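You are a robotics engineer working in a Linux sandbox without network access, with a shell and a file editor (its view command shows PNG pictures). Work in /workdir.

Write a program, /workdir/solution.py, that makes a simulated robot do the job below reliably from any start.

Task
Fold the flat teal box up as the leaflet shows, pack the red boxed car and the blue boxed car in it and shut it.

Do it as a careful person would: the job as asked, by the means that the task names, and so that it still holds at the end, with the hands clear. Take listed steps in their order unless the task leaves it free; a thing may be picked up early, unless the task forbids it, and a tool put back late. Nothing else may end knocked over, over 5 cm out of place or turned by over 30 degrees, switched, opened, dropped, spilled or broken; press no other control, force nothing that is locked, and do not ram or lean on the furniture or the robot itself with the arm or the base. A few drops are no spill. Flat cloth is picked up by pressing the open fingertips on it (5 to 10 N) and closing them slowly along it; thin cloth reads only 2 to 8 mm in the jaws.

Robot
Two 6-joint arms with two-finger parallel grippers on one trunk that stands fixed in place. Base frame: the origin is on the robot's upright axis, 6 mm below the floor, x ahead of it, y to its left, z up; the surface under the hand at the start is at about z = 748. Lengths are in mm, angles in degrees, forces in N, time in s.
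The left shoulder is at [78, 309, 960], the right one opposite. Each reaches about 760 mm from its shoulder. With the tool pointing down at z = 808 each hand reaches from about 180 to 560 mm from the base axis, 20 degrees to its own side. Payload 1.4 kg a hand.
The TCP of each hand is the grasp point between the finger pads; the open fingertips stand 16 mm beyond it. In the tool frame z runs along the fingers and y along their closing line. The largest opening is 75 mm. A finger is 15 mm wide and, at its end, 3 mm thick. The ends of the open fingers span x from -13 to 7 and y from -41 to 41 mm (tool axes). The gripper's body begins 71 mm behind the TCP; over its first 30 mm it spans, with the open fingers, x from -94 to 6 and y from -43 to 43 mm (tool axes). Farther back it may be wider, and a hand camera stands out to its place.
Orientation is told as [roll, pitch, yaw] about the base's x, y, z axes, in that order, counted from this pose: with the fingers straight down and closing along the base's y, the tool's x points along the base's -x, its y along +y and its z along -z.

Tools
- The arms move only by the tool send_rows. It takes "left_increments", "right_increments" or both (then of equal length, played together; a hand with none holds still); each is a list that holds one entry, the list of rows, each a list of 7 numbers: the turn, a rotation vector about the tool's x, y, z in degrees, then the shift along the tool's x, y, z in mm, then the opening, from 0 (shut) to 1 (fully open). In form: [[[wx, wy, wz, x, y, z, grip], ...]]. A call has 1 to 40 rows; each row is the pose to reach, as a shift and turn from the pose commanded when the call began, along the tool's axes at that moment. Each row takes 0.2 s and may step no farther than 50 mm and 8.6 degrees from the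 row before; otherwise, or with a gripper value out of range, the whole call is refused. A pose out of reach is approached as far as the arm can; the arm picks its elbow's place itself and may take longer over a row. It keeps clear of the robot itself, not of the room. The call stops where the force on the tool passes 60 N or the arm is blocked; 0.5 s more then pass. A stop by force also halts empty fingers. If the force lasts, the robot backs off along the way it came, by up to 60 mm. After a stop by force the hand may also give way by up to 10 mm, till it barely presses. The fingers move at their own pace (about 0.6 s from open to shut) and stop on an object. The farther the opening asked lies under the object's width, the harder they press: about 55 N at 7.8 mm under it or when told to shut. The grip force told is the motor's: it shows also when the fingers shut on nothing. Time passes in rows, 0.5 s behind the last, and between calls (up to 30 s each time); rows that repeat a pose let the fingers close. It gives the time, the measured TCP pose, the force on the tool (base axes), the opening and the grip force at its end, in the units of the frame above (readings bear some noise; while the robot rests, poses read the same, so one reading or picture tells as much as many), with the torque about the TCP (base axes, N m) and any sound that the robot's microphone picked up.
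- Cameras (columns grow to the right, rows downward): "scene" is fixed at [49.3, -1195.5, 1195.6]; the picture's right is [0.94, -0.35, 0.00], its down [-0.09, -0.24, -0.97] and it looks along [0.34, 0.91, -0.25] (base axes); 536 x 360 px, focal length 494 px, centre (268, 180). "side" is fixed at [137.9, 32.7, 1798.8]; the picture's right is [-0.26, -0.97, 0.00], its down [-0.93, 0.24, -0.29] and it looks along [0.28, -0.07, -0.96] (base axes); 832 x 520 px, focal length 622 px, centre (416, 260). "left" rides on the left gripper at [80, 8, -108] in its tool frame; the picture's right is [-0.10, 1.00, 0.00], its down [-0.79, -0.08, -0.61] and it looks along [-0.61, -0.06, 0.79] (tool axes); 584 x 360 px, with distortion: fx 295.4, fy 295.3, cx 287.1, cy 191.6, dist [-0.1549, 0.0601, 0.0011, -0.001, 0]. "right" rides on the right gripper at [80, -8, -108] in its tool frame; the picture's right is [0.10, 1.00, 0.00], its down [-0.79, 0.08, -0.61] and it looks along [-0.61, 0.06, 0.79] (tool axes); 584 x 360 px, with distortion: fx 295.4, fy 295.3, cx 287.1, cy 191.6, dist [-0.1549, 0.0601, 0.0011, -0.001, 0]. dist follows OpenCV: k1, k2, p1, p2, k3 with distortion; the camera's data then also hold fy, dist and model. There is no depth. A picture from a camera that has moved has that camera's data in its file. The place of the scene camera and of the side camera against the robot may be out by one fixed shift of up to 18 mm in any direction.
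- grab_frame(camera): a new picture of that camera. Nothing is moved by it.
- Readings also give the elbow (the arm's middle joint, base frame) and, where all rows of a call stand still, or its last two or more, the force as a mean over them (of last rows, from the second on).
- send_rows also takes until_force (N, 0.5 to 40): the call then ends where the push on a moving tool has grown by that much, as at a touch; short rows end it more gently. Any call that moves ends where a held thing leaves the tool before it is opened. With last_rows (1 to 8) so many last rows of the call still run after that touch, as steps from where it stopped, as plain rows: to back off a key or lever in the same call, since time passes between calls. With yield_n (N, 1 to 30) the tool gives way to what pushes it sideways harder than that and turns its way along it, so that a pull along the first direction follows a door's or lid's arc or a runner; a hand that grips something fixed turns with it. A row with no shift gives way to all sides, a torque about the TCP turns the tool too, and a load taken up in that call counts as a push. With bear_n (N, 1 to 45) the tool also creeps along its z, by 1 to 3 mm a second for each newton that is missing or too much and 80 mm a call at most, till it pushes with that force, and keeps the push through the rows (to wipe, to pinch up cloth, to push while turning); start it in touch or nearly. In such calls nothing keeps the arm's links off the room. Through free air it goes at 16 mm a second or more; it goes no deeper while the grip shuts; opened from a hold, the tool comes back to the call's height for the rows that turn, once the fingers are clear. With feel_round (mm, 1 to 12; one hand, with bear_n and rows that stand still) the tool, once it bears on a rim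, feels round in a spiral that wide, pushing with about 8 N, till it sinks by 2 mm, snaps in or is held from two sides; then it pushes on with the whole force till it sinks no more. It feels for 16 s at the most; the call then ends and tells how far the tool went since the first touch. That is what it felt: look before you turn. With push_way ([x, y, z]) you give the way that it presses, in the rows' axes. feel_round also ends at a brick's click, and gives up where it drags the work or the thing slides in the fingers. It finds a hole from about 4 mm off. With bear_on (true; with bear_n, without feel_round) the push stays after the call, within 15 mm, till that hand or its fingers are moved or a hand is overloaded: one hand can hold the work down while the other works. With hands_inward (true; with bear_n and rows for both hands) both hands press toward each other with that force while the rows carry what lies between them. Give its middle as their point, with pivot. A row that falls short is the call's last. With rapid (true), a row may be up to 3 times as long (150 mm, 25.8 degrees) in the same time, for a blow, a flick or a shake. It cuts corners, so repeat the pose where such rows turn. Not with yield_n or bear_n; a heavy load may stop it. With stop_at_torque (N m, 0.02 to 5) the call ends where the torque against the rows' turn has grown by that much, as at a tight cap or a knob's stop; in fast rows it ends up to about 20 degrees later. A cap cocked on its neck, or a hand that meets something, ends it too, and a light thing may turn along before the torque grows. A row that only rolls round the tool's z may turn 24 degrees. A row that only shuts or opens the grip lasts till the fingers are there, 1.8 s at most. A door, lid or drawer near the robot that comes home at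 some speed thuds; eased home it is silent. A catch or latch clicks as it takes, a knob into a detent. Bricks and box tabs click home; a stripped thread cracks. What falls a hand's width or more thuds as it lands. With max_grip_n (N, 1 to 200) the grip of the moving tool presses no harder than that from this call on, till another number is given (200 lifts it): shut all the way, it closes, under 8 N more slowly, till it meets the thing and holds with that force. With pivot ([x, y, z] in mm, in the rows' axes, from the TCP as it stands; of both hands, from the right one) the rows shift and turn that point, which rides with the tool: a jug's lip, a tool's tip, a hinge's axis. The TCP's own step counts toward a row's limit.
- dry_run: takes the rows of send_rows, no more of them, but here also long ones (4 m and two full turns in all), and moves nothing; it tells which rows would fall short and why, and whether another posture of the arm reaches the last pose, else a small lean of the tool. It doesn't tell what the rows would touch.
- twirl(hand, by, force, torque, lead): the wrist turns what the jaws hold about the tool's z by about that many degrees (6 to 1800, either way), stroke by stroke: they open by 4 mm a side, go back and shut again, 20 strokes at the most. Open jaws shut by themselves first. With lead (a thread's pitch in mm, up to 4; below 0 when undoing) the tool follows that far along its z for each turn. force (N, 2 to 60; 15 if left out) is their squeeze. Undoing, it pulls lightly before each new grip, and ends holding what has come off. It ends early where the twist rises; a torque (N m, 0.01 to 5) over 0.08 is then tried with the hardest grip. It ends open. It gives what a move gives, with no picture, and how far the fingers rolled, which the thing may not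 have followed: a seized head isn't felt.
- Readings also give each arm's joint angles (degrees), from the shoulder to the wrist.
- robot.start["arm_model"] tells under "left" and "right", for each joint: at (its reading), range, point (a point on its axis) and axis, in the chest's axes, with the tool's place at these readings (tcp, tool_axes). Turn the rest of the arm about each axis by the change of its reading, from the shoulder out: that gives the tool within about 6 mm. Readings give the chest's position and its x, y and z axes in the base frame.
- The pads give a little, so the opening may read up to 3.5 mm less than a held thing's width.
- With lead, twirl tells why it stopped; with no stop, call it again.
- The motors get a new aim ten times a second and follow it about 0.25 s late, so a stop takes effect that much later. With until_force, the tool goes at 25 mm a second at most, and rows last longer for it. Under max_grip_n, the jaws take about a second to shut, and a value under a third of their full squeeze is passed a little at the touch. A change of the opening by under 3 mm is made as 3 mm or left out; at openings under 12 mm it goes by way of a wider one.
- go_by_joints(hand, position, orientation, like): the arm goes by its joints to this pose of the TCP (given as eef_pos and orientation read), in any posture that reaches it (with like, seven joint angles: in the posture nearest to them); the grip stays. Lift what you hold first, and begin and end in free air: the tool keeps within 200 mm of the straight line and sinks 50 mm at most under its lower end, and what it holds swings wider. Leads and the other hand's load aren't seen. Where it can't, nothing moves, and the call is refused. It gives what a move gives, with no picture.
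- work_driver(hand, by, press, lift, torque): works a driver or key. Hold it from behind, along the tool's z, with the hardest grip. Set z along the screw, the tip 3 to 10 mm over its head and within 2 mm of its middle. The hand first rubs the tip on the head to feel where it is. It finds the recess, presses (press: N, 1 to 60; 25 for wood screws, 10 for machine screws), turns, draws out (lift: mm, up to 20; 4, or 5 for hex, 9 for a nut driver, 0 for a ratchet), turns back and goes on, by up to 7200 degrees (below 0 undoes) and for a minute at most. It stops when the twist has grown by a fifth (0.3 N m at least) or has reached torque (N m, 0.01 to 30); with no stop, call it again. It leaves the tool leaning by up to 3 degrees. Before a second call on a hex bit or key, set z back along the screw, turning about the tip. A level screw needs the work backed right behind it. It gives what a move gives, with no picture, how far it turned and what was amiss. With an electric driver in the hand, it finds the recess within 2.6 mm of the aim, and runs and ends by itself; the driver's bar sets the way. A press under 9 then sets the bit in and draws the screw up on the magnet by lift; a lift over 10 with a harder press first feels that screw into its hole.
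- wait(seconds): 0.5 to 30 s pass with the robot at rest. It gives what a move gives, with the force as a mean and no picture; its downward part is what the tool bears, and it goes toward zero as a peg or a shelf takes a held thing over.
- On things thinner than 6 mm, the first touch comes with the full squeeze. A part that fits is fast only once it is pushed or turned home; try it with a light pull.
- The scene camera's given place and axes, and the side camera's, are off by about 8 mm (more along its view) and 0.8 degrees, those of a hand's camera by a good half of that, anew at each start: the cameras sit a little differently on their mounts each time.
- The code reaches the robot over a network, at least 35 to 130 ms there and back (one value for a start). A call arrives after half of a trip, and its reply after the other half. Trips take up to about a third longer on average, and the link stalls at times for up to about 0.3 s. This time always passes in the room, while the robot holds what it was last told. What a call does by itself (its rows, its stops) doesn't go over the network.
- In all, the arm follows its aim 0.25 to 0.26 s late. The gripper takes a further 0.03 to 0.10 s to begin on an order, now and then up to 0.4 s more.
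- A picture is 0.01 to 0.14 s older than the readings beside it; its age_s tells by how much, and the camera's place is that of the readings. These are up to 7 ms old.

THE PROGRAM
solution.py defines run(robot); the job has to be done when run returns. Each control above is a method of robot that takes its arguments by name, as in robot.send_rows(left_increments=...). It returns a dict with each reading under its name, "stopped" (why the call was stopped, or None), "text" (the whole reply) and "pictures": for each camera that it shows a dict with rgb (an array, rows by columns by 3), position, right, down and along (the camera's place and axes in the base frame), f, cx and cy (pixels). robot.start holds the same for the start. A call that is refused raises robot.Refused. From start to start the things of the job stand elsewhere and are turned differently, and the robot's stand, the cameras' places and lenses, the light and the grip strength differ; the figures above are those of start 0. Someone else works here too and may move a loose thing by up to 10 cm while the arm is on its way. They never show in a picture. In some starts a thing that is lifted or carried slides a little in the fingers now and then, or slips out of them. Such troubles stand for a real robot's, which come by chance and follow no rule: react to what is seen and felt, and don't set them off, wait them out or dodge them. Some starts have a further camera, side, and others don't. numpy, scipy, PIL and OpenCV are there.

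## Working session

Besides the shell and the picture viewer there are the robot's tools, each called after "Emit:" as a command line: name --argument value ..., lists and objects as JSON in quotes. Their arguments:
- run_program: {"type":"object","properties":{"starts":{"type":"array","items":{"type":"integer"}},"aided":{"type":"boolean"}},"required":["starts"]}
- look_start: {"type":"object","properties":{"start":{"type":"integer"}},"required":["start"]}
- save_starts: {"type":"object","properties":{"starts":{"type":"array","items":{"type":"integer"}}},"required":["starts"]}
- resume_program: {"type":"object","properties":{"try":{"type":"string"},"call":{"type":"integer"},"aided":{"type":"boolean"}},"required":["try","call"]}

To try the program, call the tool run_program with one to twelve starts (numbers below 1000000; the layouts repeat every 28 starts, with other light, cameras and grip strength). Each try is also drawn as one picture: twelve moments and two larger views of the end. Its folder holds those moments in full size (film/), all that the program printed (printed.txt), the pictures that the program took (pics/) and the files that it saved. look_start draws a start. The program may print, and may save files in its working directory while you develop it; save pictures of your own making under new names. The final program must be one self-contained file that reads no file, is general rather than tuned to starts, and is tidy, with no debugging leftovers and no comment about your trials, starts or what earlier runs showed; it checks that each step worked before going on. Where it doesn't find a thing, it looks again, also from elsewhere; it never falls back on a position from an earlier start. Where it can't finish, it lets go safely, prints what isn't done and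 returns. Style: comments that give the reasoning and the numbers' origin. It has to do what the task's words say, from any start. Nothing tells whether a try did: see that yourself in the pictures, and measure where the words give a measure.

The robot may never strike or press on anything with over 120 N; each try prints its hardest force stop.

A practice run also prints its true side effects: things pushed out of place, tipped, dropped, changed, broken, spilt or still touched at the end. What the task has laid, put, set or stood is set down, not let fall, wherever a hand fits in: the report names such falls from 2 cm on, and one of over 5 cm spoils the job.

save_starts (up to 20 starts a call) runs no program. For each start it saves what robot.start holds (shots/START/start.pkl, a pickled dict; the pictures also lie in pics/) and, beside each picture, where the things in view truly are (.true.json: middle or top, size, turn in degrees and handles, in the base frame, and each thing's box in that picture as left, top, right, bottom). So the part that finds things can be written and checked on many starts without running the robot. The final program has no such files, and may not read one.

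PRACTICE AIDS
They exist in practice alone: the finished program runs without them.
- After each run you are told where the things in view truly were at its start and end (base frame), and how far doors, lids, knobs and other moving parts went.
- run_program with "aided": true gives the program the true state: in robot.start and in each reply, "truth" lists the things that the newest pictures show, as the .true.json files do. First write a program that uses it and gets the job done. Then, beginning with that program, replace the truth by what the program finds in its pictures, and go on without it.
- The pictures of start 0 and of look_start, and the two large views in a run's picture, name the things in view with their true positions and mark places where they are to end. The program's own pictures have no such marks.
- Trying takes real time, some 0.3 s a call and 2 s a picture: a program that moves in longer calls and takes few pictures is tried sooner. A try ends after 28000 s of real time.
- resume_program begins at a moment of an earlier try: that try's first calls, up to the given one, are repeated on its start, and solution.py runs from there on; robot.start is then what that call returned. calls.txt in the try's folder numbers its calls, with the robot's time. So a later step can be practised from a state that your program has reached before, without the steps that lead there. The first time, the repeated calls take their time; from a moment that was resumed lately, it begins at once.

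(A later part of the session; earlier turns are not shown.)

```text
truly, at the start (base frame, mm): flat teal box middle [393.0, -36.0, 733.0], turned -126.0 degrees; boxed car middle [394.0, 193.0, 745.0], turned 61.0 degrees; flat teal box inside top [395.0, -37.0, 734.0], turned -126.0 degrees; boxed car middle [303.0, -206.0, 745.0], turned 164.0 degrees; flat teal box left front ear middle [376.0, 98.0, 733.0], turned to -0.0 degrees (shut 90.0, open 0.0); flat teal box inner wall middle [280.0, 46.0, 733.0], turned to 0.0 degrees (shut 90.0, open 0.0); flat teal box wall top middle [300.0, 32.0, 733.0], turned to -0.0 degrees (shut 90.0, open 0.0); flat teal box front wall middle [320.0, 17.0, 733.0], turned to -0.0 degrees (shut 90.0, open 0.0); flat teal box right side middle [335.0, -116.0, 733.0], turned to 0.0 degrees (shut 90.0, open 0.0); flat teal box right front ear middle [261.0, -61.0, 733.0], turned to -0.0 degrees (shut 90.0, open 0.0); flat teal box left side middle [451.0, 43.0, 733.0], turned to 0.0 degrees (shut 90.0, open 0.0); flat teal box right back ear middle [408.0, -168.0, 733.0], turned to 0.0 degrees (shut 90.0, open 0.0); flat teal box back wall middle [467.0, -90.0, 733.0], turned to -0.0 degrees (shut 90.0, open 0.0); flat teal box right lid wing middle [486.0, -213.0, 733.0], turned to 0.0 degrees (shut 90.0, open 0.0); flat teal box left back ear middle [524.0, -10.0, 733.0], turned to 0.0 degrees (shut 90.0, open 0.0); flat teal box lid middle [536.0, -140.0, 733.0], turned to -0.0 degrees (shut 90.0, open 0.0)
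truly, at the end (base frame, mm): flat teal box middle [333.0, 35.0, 733.0], turned -154.0 degrees; boxed car middle [361.0, 45.0, 748.0], turned -64.0 degrees; flat teal box inside top [333.0, 33.0, 734.0], turned -154.0 degrees; boxed car middle [309.0, 19.0, 748.0], turned -64.0 degrees; battery cover middle [341.0, 369.0, 745.0], turned -96.0 degrees; flat teal box wall top middle [304.0, 94.0, 776.0], turned to 91.3 degrees (shut 90.0, open 0.0); crank pulley middle [317.0, -392.0, 740.0], turned -96.0 degrees; flat teal box left front ear middle [349.0, 115.0, 754.0], turned to 89.5 degrees (shut 90.0, open 0.0); flat teal box front wall middle [303.0, 97.0, 754.0], turned to 89.3 degrees (shut 90.0, open 0.0); square mast middle [484.0, 395.0, 824.0], turned -96.0 degrees; flat teal box inner wall middle [306.0, 91.0, 754.0], turned to 87.8 degrees (shut 90.0, open 0.0); flat teal box lid flap middle [308.0, 87.0, 752.0], turned to 84.0 degrees (shut 90.0, open 0.0); intake manifold middle [426.0, -403.0, 743.0], turned -96.0 degrees; flat teal box right front ear middle [259.0, 73.0, 754.0], turned to 89.5 degrees (shut 90.0, open 0.0); block battery middle [349.0, 448.0, 741.0], turned -96.0 degrees; carburetor middle [304.0, -472.0, 744.0], turned -96.0 degrees
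truly, parts that move: flat teal box left front ear turns from 90 (shut) to 0 (open) degrees: -0 at the start, -48.3 to 151 on the way, 89.5 at the end; flat teal box inner wall turns from 90 (shut) to 0 (open) degrees: 0 at the start, 0 to 122.7 on the way, 87.8 at the end; flat teal box wall top turns from 90 (shut) to 0 (open) degrees: -0 at the start, -0 to 92.8 on the way, 91.3 at the end; flat teal box front wall turns from 90 (shut) to 0 (open) degrees: -0 at the start, -0 to 90.7 on the way, 89.3 at the end; flat teal box right side turns from 90 (shut) to 0 (open) degrees: 0 at the start, 0 to 133.5 on the way, 89.7 at the end; flat teal box right front ear turns from 90 (shut) to 0 (open) degrees: -0 at the start, -0.1 to 146.3 on the way, 89.5 at the end; flat teal box left side turns from 90 (shut) to 0 (open) degrees: 0 at the start, 0 to 152.1 on the way, 89.7 at the end; flat teal box right back ear turns from 90 (shut) to 0 (open) degrees: 0 at the start, -0.4 to 172 on the way, 89.3 at the end
The box is folded, packed and shut.

start 428: the program ran to its end; ended at 1066 s after 587 calls; force stops 0; side effects: none; picture: runs/124_start428/film.png
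truly, at the start (base frame, mm): flat teal box middle [438.0, 54.0, 739.0], turned -74.0 degrees; boxed car middle [377.0, 239.0, 753.0], turned 134.0 degrees; flat teal box inside top [440.0, 55.0, 741.0], turned -74.0 degrees; boxed car middle [518.0, -223.0, 753.0], turned -34.0 degrees; flat teal box right front ear middle [376.0, -66.0, 739.0], turned to -0.0 degrees (shut 90.0, open 0.0); flat teal box left front ear middle [322.0, 123.0, 739.0], turned to -0.0 degrees (shut 90.0, open 0.0); flat teal box left side middle [411.0, 148.0, 739.0], turned to 0.0 degrees (shut 90.0, open 0.0); flat teal box inner wall middle [304.0, 15.0, 739.0], turned to 0.0 degrees (shut 90.0, open 0.0); flat teal box wall top middle [327.0, 22.0, 739.0], turned to -0.0 degrees (shut 90.0, open 0.0); flat teal box front wall middle [351.0, 29.0, 739.0], turned to -0.0 degrees (shut 90.0, open 0.0); flat teal box right side middle [465.0, -40.0, 739.0], turned to 0.0 degrees (shut 90.0, open 0.0); flat teal box left back ear middle [498.0, 173.0, 739.0], turned to 0.0 degrees (shut 90.0, open 0.0); flat teal box back wall middle [526.0, 79.0, 739.0], turned to -0.0 degrees (shut 90.0, open 0.0); crank pulley middle [364.0, -321.0, 747.0], turned -95.0 degrees; battery cover middle [375.0, 440.0, 750.0], turned -95.0 degrees; flat teal box left lid wing middle [586.0, 188.0, 739.0], turned to 0.0 degrees (shut 90.0, open 0.0)
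truly, at the end (base frame, mm): flat teal box middle [336.0, 45.0, 739.0], turned -156.0 degrees; boxed car middle [362.0, 54.0, 756.0], turned 114.0 degrees; flat teal box inside top [337.0, 43.0, 741.0], turned -156.0 degrees; boxed car middle [311.0, 26.0, 756.0], turned 113.0 degrees; crank pulley middle [364.0, -321.0, 747.0], turned -95.0 degrees; flat teal box wall top middle [310.0, 105.0, 782.0], turned to 88.2 degrees (shut 90.0, open 0.0); flat teal box left front ear middle [355.0, 125.0, 761.0], turned to 89.5 degrees (shut 90.0, open 0.0); carburetor middle [352.0, -401.0, 750.0], turned -95.0 degrees; flat teal box front wall middle [308.0, 108.0, 761.0], turned to 89.3 degrees (shut 90.0, open 0.0); flat teal box inner wall middle [311.0, 102.0, 761.0], turned to 90.9 degrees (shut 90.0, open 0.0); flat teal box lid flap middle [313.0, 97.0, 763.0], turned to 85.6 degrees (shut 90.0, open 0.0); battery cover middle [375.0, 440.0, 750.0], turned -95.0 degrees; intake manifold middle [473.0, -330.0, 750.0], turned -95.0 degrees; flat teal box left side middle [406.0, 75.0, 761.0], turned to 89.3 degrees (shut 90.0, open 0.0); flat teal box left lid wing middle [404.0, 69.0, 765.0], turned to 89.5 degrees (shut 90.0, open 0.0); flat teal box lid middle [339.0, 38.0, 781.0], turned to 93.8 degrees (shut 90.0, open 0.0)
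truly, parts that move: flat teal box right front ear turns from 90 (shut) to 0 (open) degrees: -0 at the start, -0 to 148.2 on the way, 89.5 at the end; flat teal box left front ear turns from 90 (shut) to 0 (open) degrees: -0 at the start, -60.7 to 146.8 on the way, 89.5 at the end; flat teal box left side turns from 90 (shut) to 0 (open) degrees: 0 at the start, 0 to 156.1 on the way, 89.3 at the end; flat teal box inner wall turns from 90 (shut) to 0 (open) degrees: 0 at the start, 0 to 120.1 on the way, 90.9 at the end; flat teal box wall top turns from 90 (shut) to 0 (open) degrees: -0 at the start, -0 to 89.5 on the way, 88.2 at the end; flat teal box front wall turns from 90 (shut) to 0 (open) degrees: -0 at the start, -0 to 90.7 on the way, 89.3 at the end; flat teal box right side turns from 90 (shut) to 0 (open) degrees: 0 at the start, 0 to 130.8 on the way, 89.3 at the end; flat teal box left back ear turns from 90 (shut) to 0 (open) degrees: 0 at the start, -60.7 to 172 on the way, 89.3 at the end
the left wall is out of reach
the left wall is out of reach
stopped in row 13 (right hand): the arm was blocked; the commanded pose is now the measured
The box is folded, packed and shut.

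start 429: the program ran to its end; ended at 869 s after 499 calls; force stops 0; side effects: none; picture: runs/124_start429/film.png
truly, at the start (base frame, mm): flat teal box middle [420.0, 21.0, 739.0], turned -75.0 degrees; boxed car middle [446.0, 237.0, 752.0], turned 171.0 degrees; flat teal box inside top [421.0, 22.0, 741.0], turned -75.0 degrees; boxed car middle [377.0, -180.0, 752.0], turned 25.0 degrees; flat teal box left side middle [394.0, 116.0, 739.0], turned to 0.0 degrees (shut 90.0, open 0.0); flat teal box left front ear middle [305.0, 92.0, 739.0], turned to -0.0 degrees (shut 90.0, open 0.0); flat teal box left back ear middle [481.0, 139.0, 739.0], turned to 0.0 degrees (shut 90.0, open 0.0); flat teal box right front ear middle [356.0, -97.0, 739.0], turned to -0.0 degrees (shut 90.0, open 0.0); square mast middle [419.0, 443.0, 830.0], turned -87.0 degrees; battery cover middle [281.0, 394.0, 752.0], turned -87.0 degrees; flat teal box front wall middle [332.0, -2.0, 739.0], turned to -0.0 degrees (shut 90.0, open 0.0); flat teal box wall top middle [308.0, -9.0, 739.0], turned to -0.0 degrees (shut 90.0, open 0.0); flat teal box inner wall middle [284.0, -15.0, 739.0], turned to 0.0 degrees (shut 90.0, open 0.0); flat teal box back wall middle [508.0, 45.0, 739.0], turned to -0.0 degrees (shut 90.0, open 0.0); flat teal box left lid wing middle [570.0, 153.0, 739.0], turned to 0.0 degrees (shut 90.0, open 0.0); flat teal box right side middle [445.0, -73.0, 739.0], turned to 0.0 degrees (shut 90.0, open 0.0)
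truly, at the end (base frame, mm): flat teal box middle [335.0, 36.0, 739.0], turned -158.0 degrees; boxed car middle [363.0, 47.0, 755.0], turned 113.0 degrees; flat teal box inside top [335.0, 34.0, 741.0], turned -158.0 degrees; boxed car middle [310.0, 23.0, 755.0], turned 112.0 degrees; square mast middle [419.0, 443.0, 830.0], turned -87.0 degrees; battery cover middle [281.0, 394.0, 752.0], turned -87.0 degrees; crank pulley middle [377.0, -361.0, 747.0], turned -87.0 degrees; flat teal box wall top middle [310.0, 97.0, 783.0], turned to 88.7 degrees (shut 90.0, open 0.0); flat teal box left front ear middle [355.0, 116.0, 761.0], turned to 89.5 degrees (shut 90.0, open 0.0); flat teal box front wall middle [308.0, 100.0, 761.0], turned to 89.3 degrees (shut 90.0, open 0.0); flat teal box inner wall middle [311.0, 94.0, 761.0], turned to 90.4 degrees (shut 90.0, open 0.0); flat teal box lid flap middle [313.0, 89.0, 759.0], turned to 84.0 degrees (shut 90.0, open 0.0); flat teal box right front ear middle [264.0, 78.0, 761.0], turned to 89.5 degrees (shut 90.0, open 0.0); carburetor middle [377.0, -442.0, 751.0], turned -87.0 degrees; flat teal box right back ear middle [311.0, -45.0, 761.0], turned to 89.5 degrees (shut 90.0, open 0.0); intake manifold middle [487.0, -355.0, 750.0], turned -87.0 degrees
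truly, parts that move: flat teal box left side turns from 90 (shut) to 0 (open) degrees: 0 at the start, 0 to 159.5 on the way, 89.7 at the end; flat teal box left front ear turns from 90 (shut) to 0 (open) degrees: -0 at the start, -73.4 to 137.3 on the way, 89.5 at the end; flat teal box left back ear turns from 90 (shut) to 0 (open) degrees: 0 at the start, -73.3 to 172 on the way, 89.7 at the end; flat teal box right front ear turns from 90 (shut) to 0 (open) degrees: -0 at the start, -0 to 144.3 on the way, 89.5 at the end; flat teal box front wall turns from 90 (shut) to 0 (open) degrees: -0 at the start, -0 to 90.7 on the way, 89.3 at the end; flat teal box wall top turns from 90 (shut) to 0 (open) degrees: -0 at the start, -0 to 89.6 on the way, 88.7 at the end; flat teal box inner wall turns from 90 (shut) to 0 (open) degrees: 0 at the start, 0 to 119.2 on the way, 90.4 at the end; flat teal box back wall turns from 90 (shut) to 0 (open) degrees: -0 at the start, -0.4 to 90.6 on the way, 87.3 at the end
The box is folded, packed and shut.

start 430: the program ran to its end; ended at 916 s after 517 calls; force stops 0; side effects: none; picture: runs/124_start430/film.png
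truly, at the start (base frame, mm): flat teal box middle [437.0, 51.0, 733.0], turned -69.0 degrees; boxed car middle [372.0, 260.0, 747.0], turned 45.0 degrees; flat teal box inside top [438.0, 51.0, 735.0], turned -69.0 degrees; boxed car middle [398.0, -154.0, 747.0], turned -94.0 degrees; carburetor middle [353.0, -407.0, 745.0], turned -91.0 degrees; flat teal box left side middle [402.0, 143.0, 733.0], turned to 0.0 degrees (shut 90.0, open 0.0); flat teal box left front ear middle [315.0, 110.0, 733.0], turned to -0.0 degrees (shut 90.0, open 0.0); finned valve cover middle [463.0, -409.0, 741.0], turned -91.0 degrees; flat teal box left back ear middle [486.0, 174.0, 733.0], turned to 0.0 degrees (shut 90.0, open 0.0); crank pulley middle [360.0, -327.0, 741.0], turned -91.0 degrees; flat teal box front wall middle [352.0, 19.0, 733.0], turned to -0.0 degrees (shut 90.0, open 0.0); flat teal box wall top middle [328.0, 10.0, 733.0], turned to -0.0 degrees (shut 90.0, open 0.0); intake manifold middle [470.0, -329.0, 743.0], turned -91.0 degrees; flat teal box inner wall middle [306.0, 1.0, 733.0], turned to 0.0 degrees (shut 90.0, open 0.0); flat teal box back wall middle [522.0, 83.0, 733.0], turned to -0.0 degrees (shut 90.0, open 0.0); flat teal box left lid wing middle [573.0, 196.0, 733.0], turned to 0.0 degrees (shut 90.0, open 0.0)
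truly, at the end (base frame, mm): flat teal box middle [331.0, 31.0, 733.0], turned -155.0 degrees; boxed car middle [360.0, 41.0, 750.0], turned -65.0 degrees; flat teal box inside top [332.0, 29.0, 735.0], turned -155.0 degrees; boxed car middle [309.0, 12.0, 750.0], turned -64.0 degrees; crank pulley middle [360.0, -327.0, 741.0], turned -91.0 degrees; flat teal box wall top middle [303.0, 91.0, 777.0], turned to 88.6 degrees (shut 90.0, open 0.0); carburetor middle [353.0, -407.0, 745.0], turned -91.0 degrees; flat teal box left front ear middle [348.0, 112.0, 755.0], turned to 89.5 degrees (shut 90.0, open 0.0); flat teal box front wall middle [301.0, 94.0, 755.0], turned to 89.3 degrees (shut 90.0, open 0.0); flat teal box inner wall middle [304.0, 87.0, 755.0], turned to 90.5 degrees (shut 90.0, open 0.0); intake manifold middle [470.0, -329.0, 743.0], turned -91.0 degrees; flat teal box lid flap middle [306.0, 83.0, 754.0], turned to 84.6 degrees (shut 90.0, open 0.0); battery cover middle [324.0, 434.0, 744.0], turned -91.0 degrees; flat teal box right front ear middle [258.0, 69.0, 755.0], turned to 89.5 degrees (shut 90.0, open 0.0); finned valve cover middle [463.0, -409.0, 741.0], turned -91.0 degrees; flat teal box left side middle [400.0, 64.0, 755.0], turned to 89.5 degrees (shut 90.0, open 0.0)
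truly, parts that move: flat teal box left side turns from 90 (shut) to 0 (open) degrees: 0 at the start, 0 to 157.1 on the way, 89.5 at the end; flat teal box left front ear turns from 90 (shut) to 0 (open) degrees: -0 at the start, -63.8 to 140.7 on the way, 89.5 at the end; flat teal box left back ear turns from 90 (shut) to 0 (open) degrees: 0 at the start, -63.7 to 172 on the way, 89.5 at the end; flat teal box front wall turns from 90 (shut) to 0 (open) degrees: -0 at the start, -0 to 90.7 on the way, 89.3 at the end; flat teal box wall top turns from 90 (shut) to 0 (open) degrees: -0 at the start, -0 to 89.8 on the way, 88.6 at the end; flat teal box inner wall turns from 90 (shut) to 0 (open) degrees: 0 at the start, 0 to 119.8 on the way, 90.5 at the end; flat teal box back wall turns from 90 (shut) to 0 (open) degrees: -0 at the start, -0.6 to 90.6 on the way, 87.2 at the end; flat teal box left lid wing turns from 90 (shut) to 0 (open) degrees: 0 at the start, 0 to 172 on the way, 91.6 at the end
The box is folded, packed and shut.

start 431: the program ran to its end; ended at 929 s after 529 calls; force stops 0; side effects: none; picture: runs/124_start431/film.png
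truly, at the start (base frame, mm): flat teal box middle [431.0, 50.0, 746.0], turned -77.0 degrees; boxed car middle [522.0, 270.0, 759.0], turned 51.0 degrees; flat teal box inside top [433.0, 51.0, 748.0], turned -77.0 degrees; boxed car middle [559.0, -209.0, 760.0], turned 80.0 degrees; square mast middle [425.0, 480.0, 824.0], turned -85.0 degrees; block battery middle [282.0, 507.0, 755.0], turned -85.0 degrees; knurled top nut middle [266.0, 581.0, 756.0], turned -175.0 degrees; battery cover middle [289.0, 428.0, 757.0], turned -85.0 degrees; white lamp pod middle [254.0, 670.0, 757.0], turned -85.0 degrees; start tree base middle [405.0, 649.0, 764.0], turned -85.0 degrees; carburetor middle [409.0, -405.0, 758.0], turned -85.0 degrees; crank pulley middle [406.0, -325.0, 753.0], turned -85.0 degrees; start tree leaflet middle [603.0, 666.0, 878.0], turned -85.0 degrees; finned valve cover middle [518.0, -395.0, 754.0], turned -85.0 degrees; intake manifold middle [516.0, -315.0, 757.0], turned -85.0 degrees
truly, at the end (base frame, mm): flat teal box middle [329.0, 34.0, 746.0], turned -156.0 degrees; boxed car middle [358.0, 44.0, 762.0], turned -67.0 degrees; flat teal box inside top [330.0, 33.0, 748.0], turned -156.0 degrees; boxed car middle [304.0, 18.0, 762.0], turned -66.0 degrees; crank pulley middle [406.0, -325.0, 753.0], turned -85.0 degrees; flat teal box wall top middle [303.0, 95.0, 789.0], turned to 89.6 degrees (shut 90.0, open 0.0); flat teal box left front ear middle [348.0, 114.0, 768.0], turned to 89.5 degrees (shut 90.0, open 0.0); flat teal box front wall middle [302.0, 98.0, 768.0], turned to 89.3 degrees (shut 90.0, open 0.0); flat teal box inner wall middle [305.0, 91.0, 768.0], turned to 89.5 degrees (shut 90.0, open 0.0); battery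 cover middle [289.0, 428.0, 757.0], turned -85.0 degrees; carburetor middle [409.0, -405.0, 758.0], turned -85.0 degrees; flat teal box lid flap middle [306.0, 87.0, 767.0], turned to 84.4 degrees (shut 90.0, open 0.0); flat teal box right front ear middle [258.0, 75.0, 768.0], turned to 89.5 degrees (shut 90.0, open 0.0); square mast middle [425.0, 480.0, 824.0], turned -85.0 degrees; flat teal box right back ear middle [308.0, -47.0, 768.0], turned to 89.3 degrees (shut 90.0, open 0.0); flat teal box left side middle [400.0, 65.0, 768.0], turned to 89.7 degrees (shut 90.0, open 0.0)
truly, parts that move: flat teal box left front ear turns from 90 (shut) to 0 (open) degrees: -0 at the start, -42.4 to 148.8 on the way, 89.5 at the end; flat teal box left side turns from 90 (shut) to 0 (open) degrees: 0 at the start, 0 to 150.7 on the way, 89.7 at the end; flat teal box right front ear turns from 90 (shut) to 0 (open) degrees: -0 at the start, -1.3 to 148 on the way, 89.5 at the end; flat teal box left back ear turns from 90 (shut) to 0 (open) degrees: 0 at the start, -42.3 to 172 on the way, 90.1 at the end; flat teal box front wall turns from 90 (shut) to 0 (open) degrees: -0 at the start, -0 to 90.7 on the way, 89.3 at the end; flat teal box wall top turns from 90 (shut) to 0 (open) degrees: -0 at the start, -0 to 91 on the way, 89.6 at the end; flat teal box inner wall turns from 90 (shut) to 0 (open) degrees: 0 at the start, 0 to 118.8 on the way, 89.5 at the end; flat teal box back wall turns from 90 (shut) to 0 (open) degrees: -0 at the start, -1.3 to 90.6 on the way, 87.2 at the end
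stopped in row 3 (right hand): the held thing left the tool; the commanded pose is now the measured
The box is folded, packed and shut.

start 432: the program ran to its end; ended at 911 s after 542 calls; force stops 0; side effects: none; picture: runs/124_start432/film.png
truly, at the start (base frame, mm): flat teal box middle [339.0, -14.0, 735.0], turned -123.0 degrees; boxed car middle [435.0, 141.0, 747.0], turned 158.0 degrees; flat teal box inside top [340.0, -15.0, 737.0], turned -123.0 degrees; boxed car middle [397.0, -258.0, 747.0], turned -84.0 degrees; flat teal box left front ear middle [314.0, 118.0, 735.0], turned to -0.0 degrees (shut 90.0, open 0.0); flat teal box left side middle [392.0, 68.0, 735.0], turned to 0.0 degrees (shut 90.0, open 0.0); flat teal box front wall middle [263.0, 35.0, 735.0], turned to -0.0 degrees (shut 90.0, open 0.0); flat teal box wall top middle [242.0, 48.0, 735.0], turned to -0.0 degrees (shut 90.0, open 0.0); flat teal box inner wall middle [221.0, 62.0, 735.0], turned to 0.0 degrees (shut 90.0, open 0.0); flat teal box left back ear middle [468.0, 20.0, 735.0], turned to 0.0 degrees (shut 90.0, open 0.0); flat teal box right front ear middle [208.0, -47.0, 735.0], turned to -0.0 degrees (shut 90.0, open 0.0); flat teal box back wall middle [415.0, -63.0, 735.0], turned to -0.0 degrees (shut 90.0, open 0.0); flat teal box right side middle [286.0, -97.0, 735.0], turned to 0.0 degrees (shut 90.0, open 0.0); flat teal box right back ear middle [362.0, -145.0, 735.0], turned to 0.0 degrees (shut 90.0, open 0.0); square mast middle [398.0, 371.0, 815.0], turned -92.0 degrees; flat teal box right lid wing middle [442.0, -185.0, 735.0], turned to 0.0 degrees (shut 90.0, open 0.0)
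truly, at the end (base frame, mm): flat teal box middle [333.0, 34.0, 735.0], turned -154.0 degrees; flat teal box inside top [334.0, 32.0, 737.0], turned -154.0 degrees; square mast middle [398.0, 371.0, 815.0], turned -92.0 degrees; battery cover middle [256.0, 337.0, 746.0], turned -92.0 degrees; flat teal box wall top middle [304.0, 93.0, 778.0], turned to 87.7 degrees (shut 90.0, open 0.0); flat teal box left front ear middle [349.0, 115.0, 757.0], turned to 89.5 degrees (shut 90.0, open 0.0); flat teal box front wall middle [303.0, 96.0, 757.0], turned to 89.3 degrees (shut 90.0, open 0.0); flat teal box inner wall middle [306.0, 90.0, 757.0], turned to 91.3 degrees (shut 90.0, open 0.0); flat teal box lid flap middle [308.0, 86.0, 756.0], turned to 85.2 degrees (shut 90.0, open 0.0); crank pulley middle [275.0, -425.0, 742.0], turned -92.0 degrees; intake manifold middle [385.0, -429.0, 746.0], turned -92.0 degrees; flat teal box right front ear middle [260.0, 71.0, 757.0], turned to 89.5 degrees (shut 90.0, open 0.0); flat teal box left side middle [402.0, 68.0, 757.0], turned to 89.5 degrees (shut 90.0, open 0.0); flat teal box left lid wing middle [400.0, 61.0, 759.0], turned to 89.9 degrees (shut 90.0, open 0.0); flat teal box lid middle [336.0, 28.0, 776.0], turned to 94.4 degrees (shut 90.0, open 0.0); flat teal box right back ear middle [315.0, -48.0, 757.0], turned to 90.1 degrees (shut 90.0, open 0.0)
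truly, parts that move: flat teal box left front ear turns from 90 (shut) to 0 (open) degrees: -0 at the start, -70.1 to 133.9 on the way, 89.5 at the end; flat teal box left side turns from 90 (shut) to 0 (open) degrees: 0 at the start, 0 to 158.5 on the way, 89.5 at the end; flat teal box front wall turns from 90 (shut) to 0 (open) degrees: -0 at the start, -0 to 90.7 on the way, 89.3 at the end; flat teal box wall top turns from 90 (shut) to 0 (open) degrees: -0 at the start, -0 to 88.9 on the way, 87.7 at the end; flat teal box inner wall turns from 90 (shut) to 0 (open) degrees: 0 at the start, 0 to 120.9 on the way, 91.3 at the end; flat teal box left back ear turns from 90 (shut) to 0 (open) degrees: 0 at the start, -70 to 172 on the way, 90.2 at the end; flat teal box right front ear turns from 90 (shut) to 0 (open) degrees: -0 at the start, -0.1 to 146.8 on the way, 89.5 at the end; flat teal box back wall turns from 90 (shut) to 0 (open) degrees: -0 at the start, -1 to 90.6 on the way, 87.7 at the end
stopped in row 9 (right hand): the held thing left the tool; the commanded pose is now the measured
the red car is not where it was
The box is folded, packed and shut.

start 433: the program ran to its end; ended at 1332 s after 775 calls; force stops 0; side effects: none; picture: runs/124_start433/film.png
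truly, at the start (base frame, mm): flat teal box middle [307.0, -11.0, 739.0], turned -65.0 degrees; boxed car middle [397.0, 241.0, 752.0], turned 119.0 degrees; flat teal box inside top [308.0, -10.0, 740.0], turned -65.0 degrees; boxed car middle [343.0, -238.0, 752.0], turned 57.0 degrees; flat teal box left back ear middle [346.0, 116.0, 739.0], turned to 0.0 degrees (shut 90.0, open 0.0); flat teal box left lid wing middle [431.0, 145.0, 739.0], turned to 0.0 degrees (shut 90.0, open 0.0); flat teal box right side middle [349.0, -100.0, 739.0], turned to 0.0 degrees (shut 90.0, open 0.0); flat teal box right front ear middle [265.0, -139.0, 739.0], turned to -0.0 degrees (shut 90.0, open 0.0); flat teal box left side middle [265.0, 78.0, 739.0], turned to 0.0 degrees (shut 90.0, open 0.0); flat teal box right back ear middle [430.0, -61.0, 739.0], turned to 0.0 degrees (shut 90.0, open 0.0); flat teal box back wall middle [389.0, 28.0, 739.0], turned to -0.0 degrees (shut 90.0, open 0.0); flat teal box lid middle [466.0, 65.0, 739.0], turned to -0.0 degrees (shut 90.0, open 0.0); square mast middle [399.0, 408.0, 817.0], turned -92.0 degrees; intake manifold middle [387.0, -393.0, 749.0], turned -92.0 degrees; battery cover middle [258.0, 373.0, 750.0], turned -92.0 degrees; flat teal box lid flap middle [539.0, 100.0, 739.0], turned to 0.0 degrees (shut 90.0, open 0.0)
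truly, at the end (base frame, mm): flat teal box middle [313.0, 77.0, 739.0], turned -164.0 degrees; boxed car middle [341.0, 82.0, 755.0], turned 106.0 degrees; flat teal box inside top [314.0, 75.0, 740.0], turned -164.0 degrees; boxed car middle [285.0, 66.0, 755.0], turned 107.0 degrees; flat teal box wall top middle [295.0, 140.0, 782.0], turned to 89.7 degrees (shut 90.0, open 0.0); square mast middle [399.0, 408.0, 817.0], turned -92.0 degrees; flat teal box left front ear middle [343.0, 154.0, 761.0], turned to 89.5 degrees (shut 90.0, open 0.0); flat teal box front wall middle [294.0, 144.0, 761.0], turned to 89.3 degrees (shut 90.0, open 0.0); flat teal box inner wall middle [296.0, 137.0, 761.0], turned to 89.3 degrees (shut 90.0, open 0.0); flat teal box lid flap middle [297.0, 132.0, 758.0], turned to 83.9 degrees (shut 90.0, open 0.0); battery cover middle [258.0, 373.0, 750.0], turned -92.0 degrees; crank pulley middle [277.0, -388.0, 745.0], turned -92.0 degrees; flat teal box right front ear middle [247.0, 127.0, 761.0], turned to 89.5 degrees (shut 90.0, open 0.0); intake manifold middle [387.0, -393.0, 749.0], turned -92.0 degrees; flat teal box lid middle [315.0, 70.0, 779.0], turned to 95.6 degrees (shut 90.0, open 0.0); flat teal box left side middle [387.0, 98.0, 761.0], turned to 89.7 degrees (shut 90.0, open 0.0)
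truly, parts that move: flat teal box left back ear turns from 90 (shut) to 0 (open) degrees: 0 at the start, -73.9 to 172 on the way, 89.4 at the end; flat teal box left lid wing turns from 90 (shut) to 0 (open) degrees: 0 at the start, 0 to 166.9 on the way, 87.5 at the end; flat teal box right side turns from 90 (shut) to 0 (open) degrees: 0 at the start, 0 to 134.2 on the way, 89.7 at the end; flat teal box right front ear turns from 90 (shut) to 0 (open) degrees: -0 at the start, -0.2 to 150.1 on the way, 89.5 at the end; flat teal box left side turns from 90 (shut) to 0 (open) degrees: 0 at the start, 0 to 159.5 on the way, 89.7 at the end; flat teal box right back ear turns from 90 (shut) to 0 (open) degrees: 0 at the start, -0.7 to 172 on the way, 89.3 at the end; flat teal box back wall turns from 90 (shut) to 0 (open) degrees: -0 at the start, -1.2 to 90.6 on the way, 87.3 at the end; flat teal box lid turns from 90 (shut) to 0 (open) degrees: -0 at the start, -0.2 to 95.7 on the way, 95.6 at the end
the box has left its place
the box has left its place
the lid has sprung open
the box does not look as it should
The box is folded, packed and shut.

start 434: the program ran to its end; ended at 989 s after 519 calls; force stops 0; side effects: none; picture: runs/124_start434/film.png
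truly, at the start (base frame, mm): flat teal box middle [494.0, -13.0, 741.0], turned -166.0 degrees; boxed car middle [502.0, 323.0, 755.0], turned -118.0 degrees; flat teal box inside top [495.0, -14.0, 743.0], turned -166.0 degrees; boxed car middle [311.0, -27.0, 754.0], turned 141.0 degrees; flat teal box right side middle [399.0, -37.0, 741.0], turned to 0.0 degrees (shut 90.0, open 0.0); flat teal box right back ear middle [422.0, -124.0, 741.0], turned to 0.0 degrees (shut 90.0, open 0.0); flat teal box right front ear middle [377.0, 53.0, 741.0], turned to -0.0 degrees (shut 90.0, open 0.0); flat teal box right lid wing middle [453.0, -208.0, 741.0], turned to 0.0 degrees (shut 90.0, open 0.0); battery cover middle [330.0, 441.0, 752.0], turned -96.0 degrees; block battery middle [338.0, 521.0, 750.0], turned -96.0 degrees; flat teal box back wall middle [517.0, -101.0, 741.0], turned to -0.0 degrees (shut 90.0, open 0.0); knurled top nut middle [336.0, 596.0, 751.0], turned 174.0 degrees; flat teal box front wall middle [472.0, 75.0, 741.0], turned to -0.0 degrees (shut 90.0, open 0.0); square mast middle [473.0, 466.0, 824.0], turned -96.0 degrees; crank pulley middle [302.0, -320.0, 749.0], turned -96.0 degrees; flat teal box lid middle [538.0, -183.0, 741.0], turned to 0.0 degrees (shut 90.0, open 0.0)
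truly, at the end (base frame, mm): flat teal box middle [333.0, 37.0, 741.0], turned -155.0 degrees; boxed car middle [361.0, 48.0, 757.0], turned 115.0 degrees; flat teal box inside top [333.0, 35.0, 743.0], turned -155.0 degrees; boxed car middle [310.0, 21.0, 757.0], turned -65.0 degrees; crank pulley middle [302.0, -320.0, 749.0], turned -96.0 degrees; intake manifold middle [412.0, -331.0, 751.0], turned -96.0 degrees; flat teal box wall top middle [304.0, 97.0, 784.0], turned to 87.8 degrees (shut 90.0, open 0.0); carburetor middle [289.0, -399.0, 753.0], turned -96.0 degrees; flat teal box left front ear middle [349.0, 118.0, 763.0], turned to 89.5 degrees (shut 90.0, open 0.0); flat teal box front wall middle [303.0, 100.0, 763.0], turned to 89.3 degrees (shut 90.0, open 0.0); flat teal box inner wall middle [306.0, 93.0, 763.0], turned to 91.2 degrees (shut 90.0, open 0.0); flat teal box lid flap middle [308.0, 89.0, 763.0], turned to 85.0 degrees (shut 90.0, open 0.0); finned valve cover middle [398.0, -410.0, 749.0], turned -96.0 degrees; battery cover middle [330.0, 441.0, 752.0], turned -96.0 degrees; flat teal box right front ear middle [260.0, 75.0, 763.0], turned to 89.5 degrees (shut 90.0, open 0.0); flat teal box left side middle [402.0, 70.0, 763.0], turned to 89.4 degrees (shut 90.0, open 0.0)
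truly, parts that move: flat teal box right side turns from 90 (shut) to 0 (open) degrees: 0 at the start, 0 to 136.7 on the way, 89.4 at the end; flat teal box right back ear turns from 90 (shut) to 0 (open) degrees: 0 at the start, -3.7 to 172 on the way, 89.4 at the end; flat teal box right front ear turns from 90 (shut) to 0 (open) degrees: -0 at the start, -3.7 to 148.1 on the way, 89.5 at the end; flat teal box right lid wing turns from 90 (shut) to 0 (open) degrees: 0 at the start, 0 to 172 on the way, 90 at the end; flat teal box back wall turns from 90 (shut) to 0 (open) degrees: -0 at the start, -1.5 to 90.6 on the way, 87.2 at the end; flat teal box front wall turns from 90 (shut) to 0 (open) degrees: -0 at the start, -0 to 90.7 on the way, 89.3 at the end; flat teal box lid turns from 90 (shut) to 0 (open) degrees: 0 at the start, -0.1 to 94.5 on the way, 94.5 at the end; flat teal box inner wall turns from 90 (shut) to 0 (open) degrees: 0 at the start, 0 to 120.3 on the way, 91.2 at the end
The box is folded, packed and shut.

start 435: the program ran to its end; ended at 907 s after 492 calls; force stops 0; side effects: none; picture: runs/124_start435/film.png
truly, at the start (base frame, mm): flat teal box middle [441.0, 126.0, 743.0], turned -82.0 degrees; boxed car middle [302.0, 301.0, 755.0], turned -27.0 degrees; flat teal box inside top [442.0, 126.0, 744.0], turned -82.0 degrees; boxed car middle [479.0, -92.0, 755.0], turned 3.0 degrees; flat teal box left front ear middle [335.0, 210.0, 743.0], turned to -0.0 degrees (shut 90.0, open 0.0); carburetor middle [378.0, -335.0, 754.0], turned -85.0 degrees; flat teal box left side middle [427.0, 223.0, 743.0], turned to 0.0 degrees (shut 90.0, open 0.0); flat teal box front wall middle [351.0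, 114.0, 743.0], turned to -0.0 degrees (shut 90.0, open 0.0); flat teal box wall top middle [326.0, 110.0, 743.0], turned to -0.0 degrees (shut 90.0, open 0.0); flat teal box inner wall middle [302.0, 107.0, 743.0], turned to 0.0 degrees (shut 90.0, open 0.0); crank pulley middle [377.0, -255.0, 750.0], turned -85.0 degrees; flat teal box left back ear middle [516.0, 235.0, 743.0], turned to 0.0 degrees (shut 90.0, open 0.0); finned valve cover middle [488.0, -326.0, 751.0], turned -85.0 degrees; flat teal box right front ear middle [362.0, 16.0, 743.0], turned to -0.0 degrees (shut 90.0, open 0.0); flat teal box back wall middle [531.0, 138.0, 743.0], turned to -0.0 degrees (shut 90.0, open 0.0); intake manifold middle [486.0, -246.0, 753.0], turned -85.0 degrees
truly, at the end (base frame, mm): flat teal box middle [336.0, 35.0, 743.0], turned -157.0 degrees; boxed car middle [366.0, 42.0, 758.0], turned -67.0 degrees; flat teal box inside top [337.0, 33.0, 744.0], turned -157.0 degrees; boxed car middle [312.0, 18.0, 758.0], turned 114.0 degrees; crank pulley middle [377.0, -255.0, 750.0], turned -85.0 degrees; carburetor middle [378.0, -335.0, 754.0], turned -85.0 degrees; flat teal box wall top middle [310.0, 95.0, 786.0], turned to 89.4 degrees (shut 90.0, open 0.0); flat teal box left front ear middle [356.0, 115.0, 765.0], turned to 89.5 degrees (shut 90.0, open 0.0); flat teal box front wall middle [309.0, 99.0, 765.0], turned to 89.3 degrees (shut 90.0, open 0.0); flat teal box inner wall middle [312.0, 92.0, 765.0], turned to 89.7 degrees (shut 90.0, open 0.0); flat teal box lid flap middle [314.0, 88.0, 765.0], turned to 85.2 degrees (shut 90.0, open 0.0); intake manifold middle [484.0, -247.0, 753.0], turned -85.0 degrees; flat teal box right front ear middle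 [265.0, 76.0, 765.0], turned to 89.5 degrees (shut 90.0, open 0.0); finned valve cover middle [488.0, -326.0, 751.0], turned -85.0 degrees; flat teal box right back ear middle [314.0, -47.0, 765.0], turned to 89.4 degrees (shut 90.0, open 0.0); flat teal box left side middle [407.0, 65.0, 765.0], turned to 89.4 degrees (shut 90.0, open 0.0)
truly, parts that move: flat teal box left front ear turns from 90 (shut) to 0 (open) degrees: -0 at the start, -38.8 to 152.1 on the way, 89.5 at the end; flat teal box left side turns from 90 (shut) to 0 (open) degrees: 0 at the start, 0 to 149.7 on the way, 89.4 at the end; flat teal box front wall turns from 90 (shut) to 0 (open) degrees: -0 at the start, -0 to 90.7 on the way, 89.3 at the end; flat teal box wall top turns from 90 (shut) to 0 (open) degrees: -0 at the start, -0 to 90.9 on the way, 89.4 at the end; flat teal box inner wall turns from 90 (shut) to 0 (open) degrees: 0 at the start, 0 to 120.5 on the way, 89.7 at the end; flat teal box left back ear turns from 90 (shut) to 0 (open) degrees: 0 at the start, -38.7 to 172 on the way, 89.3 at the end; flat teal box right front ear turns from 90 (shut) to 0 (open) degrees: -0 at the start, -1.4 to 147.2 on the way, 89.5 at the end; flat teal box back wall turns from 90 (shut) to 0 (open) degrees: -0 at the start, -0.7 to 90.6 on the way, 87.2 at the end
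The box is folded, packed and shut.
```

```bash
cd /workdir && ls runs/124_start432/film; cat > ends.py <<'E'
import sys,glob,cv2,numpy as np
ims=[]
for d in sorted(glob.glob(f'runs/{sys.argv[1]}_start*')):
    im=cv2.imread(d+'/film.png')[600:]; im=cv2.resize(im,None,fx=.55,fy=.55,interpolation=cv2.INTER_AREA); cv2.putText(im,d[-3:],(15,20),0,.7,(0,255,255),2); ims.append(im)
ims+=[ims[0]*0]*(len(ims)%2)
cv2.imwrite('v/a.png',np.vstack([np.hstack(ims[i:i+2]) for i in range(0,len(ims),2)]))
E
python ends.py 124; for s in 426 432 433; do ls runs/124_start$s/pics/*.png | tail -14 | xargs -n1 basename | tr '\n' ' '; echo; done
```

```text
00_0s.png
01_57s.png
02_78s.png
03_112s.png
04_162s.png
05_231s.png
06_296s.png
07_405s.png
08_564s.png
09_733s.png
10_813s.png
11_911s.png
472_left.png 513_left.png 515_left.png 522_left.png 526_right.png 567_right.png 569_right.png 576_right.png 578_right.png 582_left.png 586_right.png 596_left.png 613_left.png 616_right.png 
456_left.png 493_left.png 495_left.png 503_left.png 507_right.png 544_right.png 546_right.png 553_right.png 555_right.png 559_left.png 562_right.png 573_left.png 589_left.png 593_right.png 
734_right.png 744_left.png 761_left.png 774_left.png 778_left.png 780_left.png 793_left.png 796_right.png 799_left.png 802_left.png 805_right.png 812_left.png 829_left.png 832_right.png 
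```

View /workdir/v/a.png

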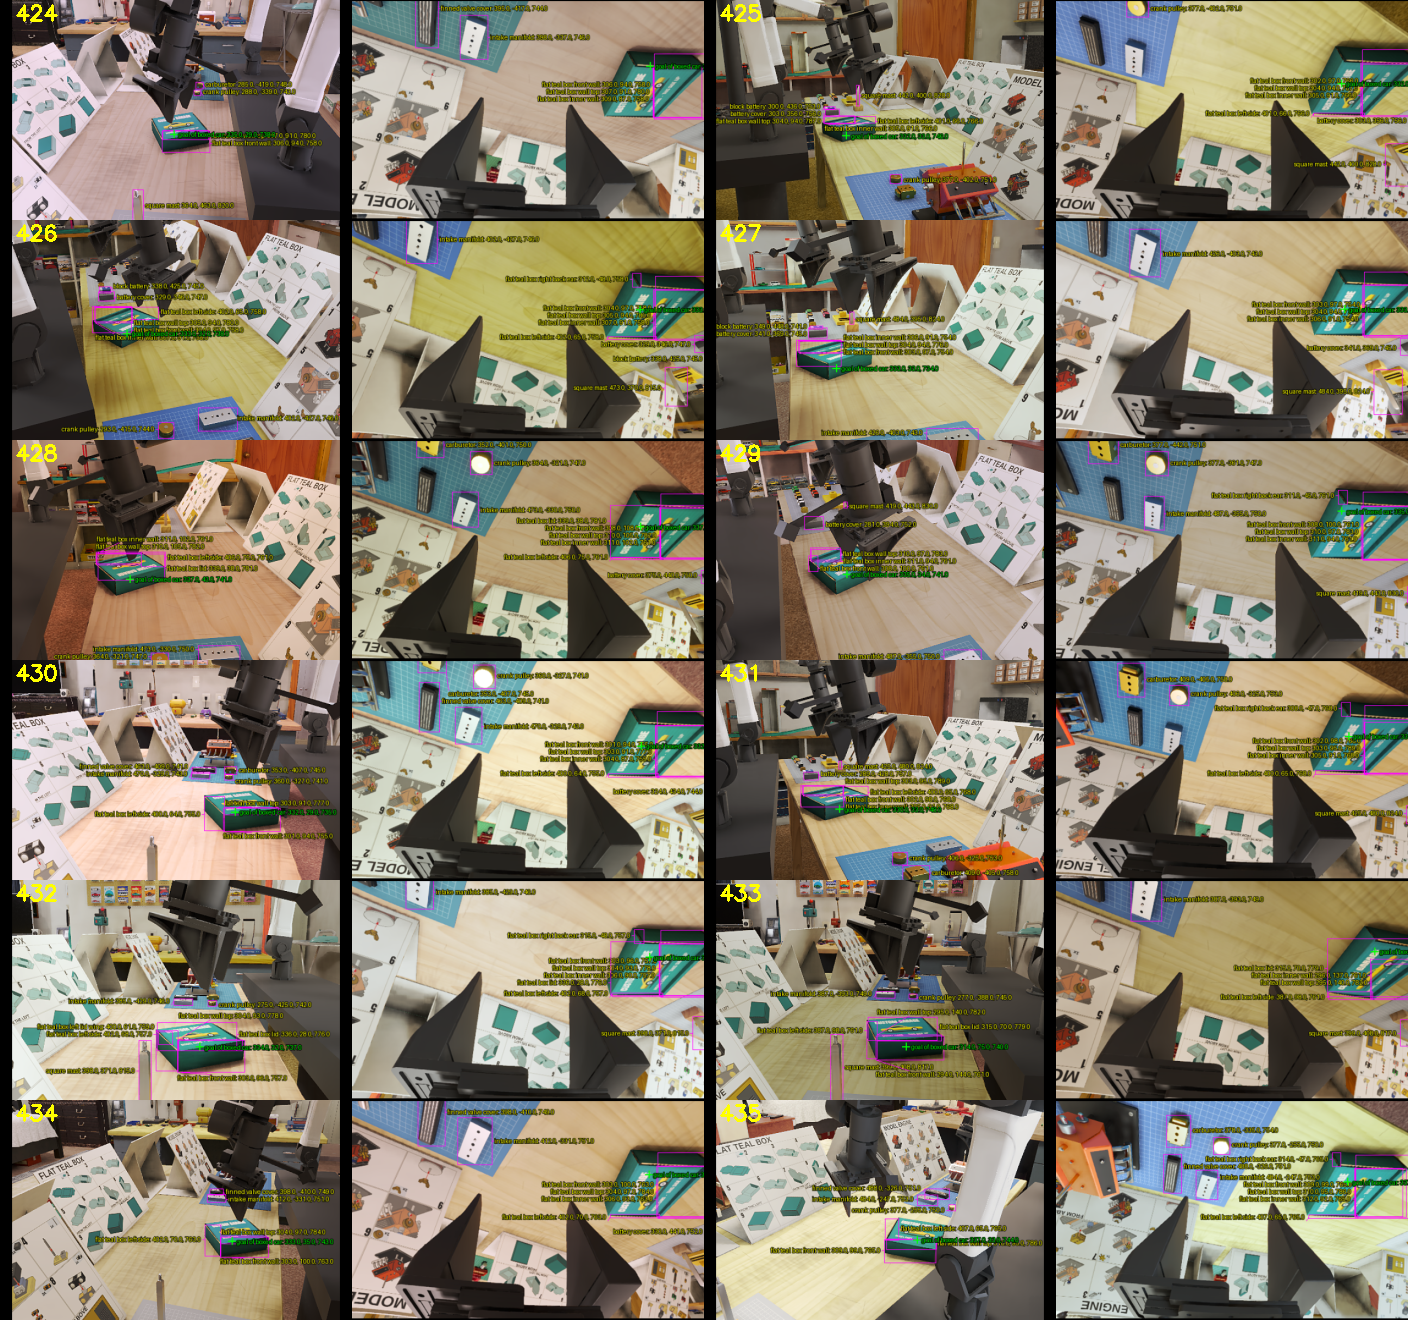

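```bash
cd /workdir && python - <<'E'
import cv2,numpy as np
L=['426/578_right','426/616_right','432/555_right','432/593_right','433/744_left','433/761_left','433/774_left','433/778_left','433/780_left','433/812_left','433/829_left','433/832_right']
ims=[]
for a in L:
    s,n=a.split('/'); im=cv2.resize(cv2.imread(f'runs/124_start{s}/pics/{n}.png'),(467,288),interpolation=cv2.INTER_AREA); cv2.putText(im,a,(5,15),0,.5,(0,255,255),1); ims.append(im)
cv2.imwrite('v/b.png',np.vstack([np.hstack(ims[i:i+3]) for i in range(0,len(ims),3)]))
E
```

```text
(no output)
```

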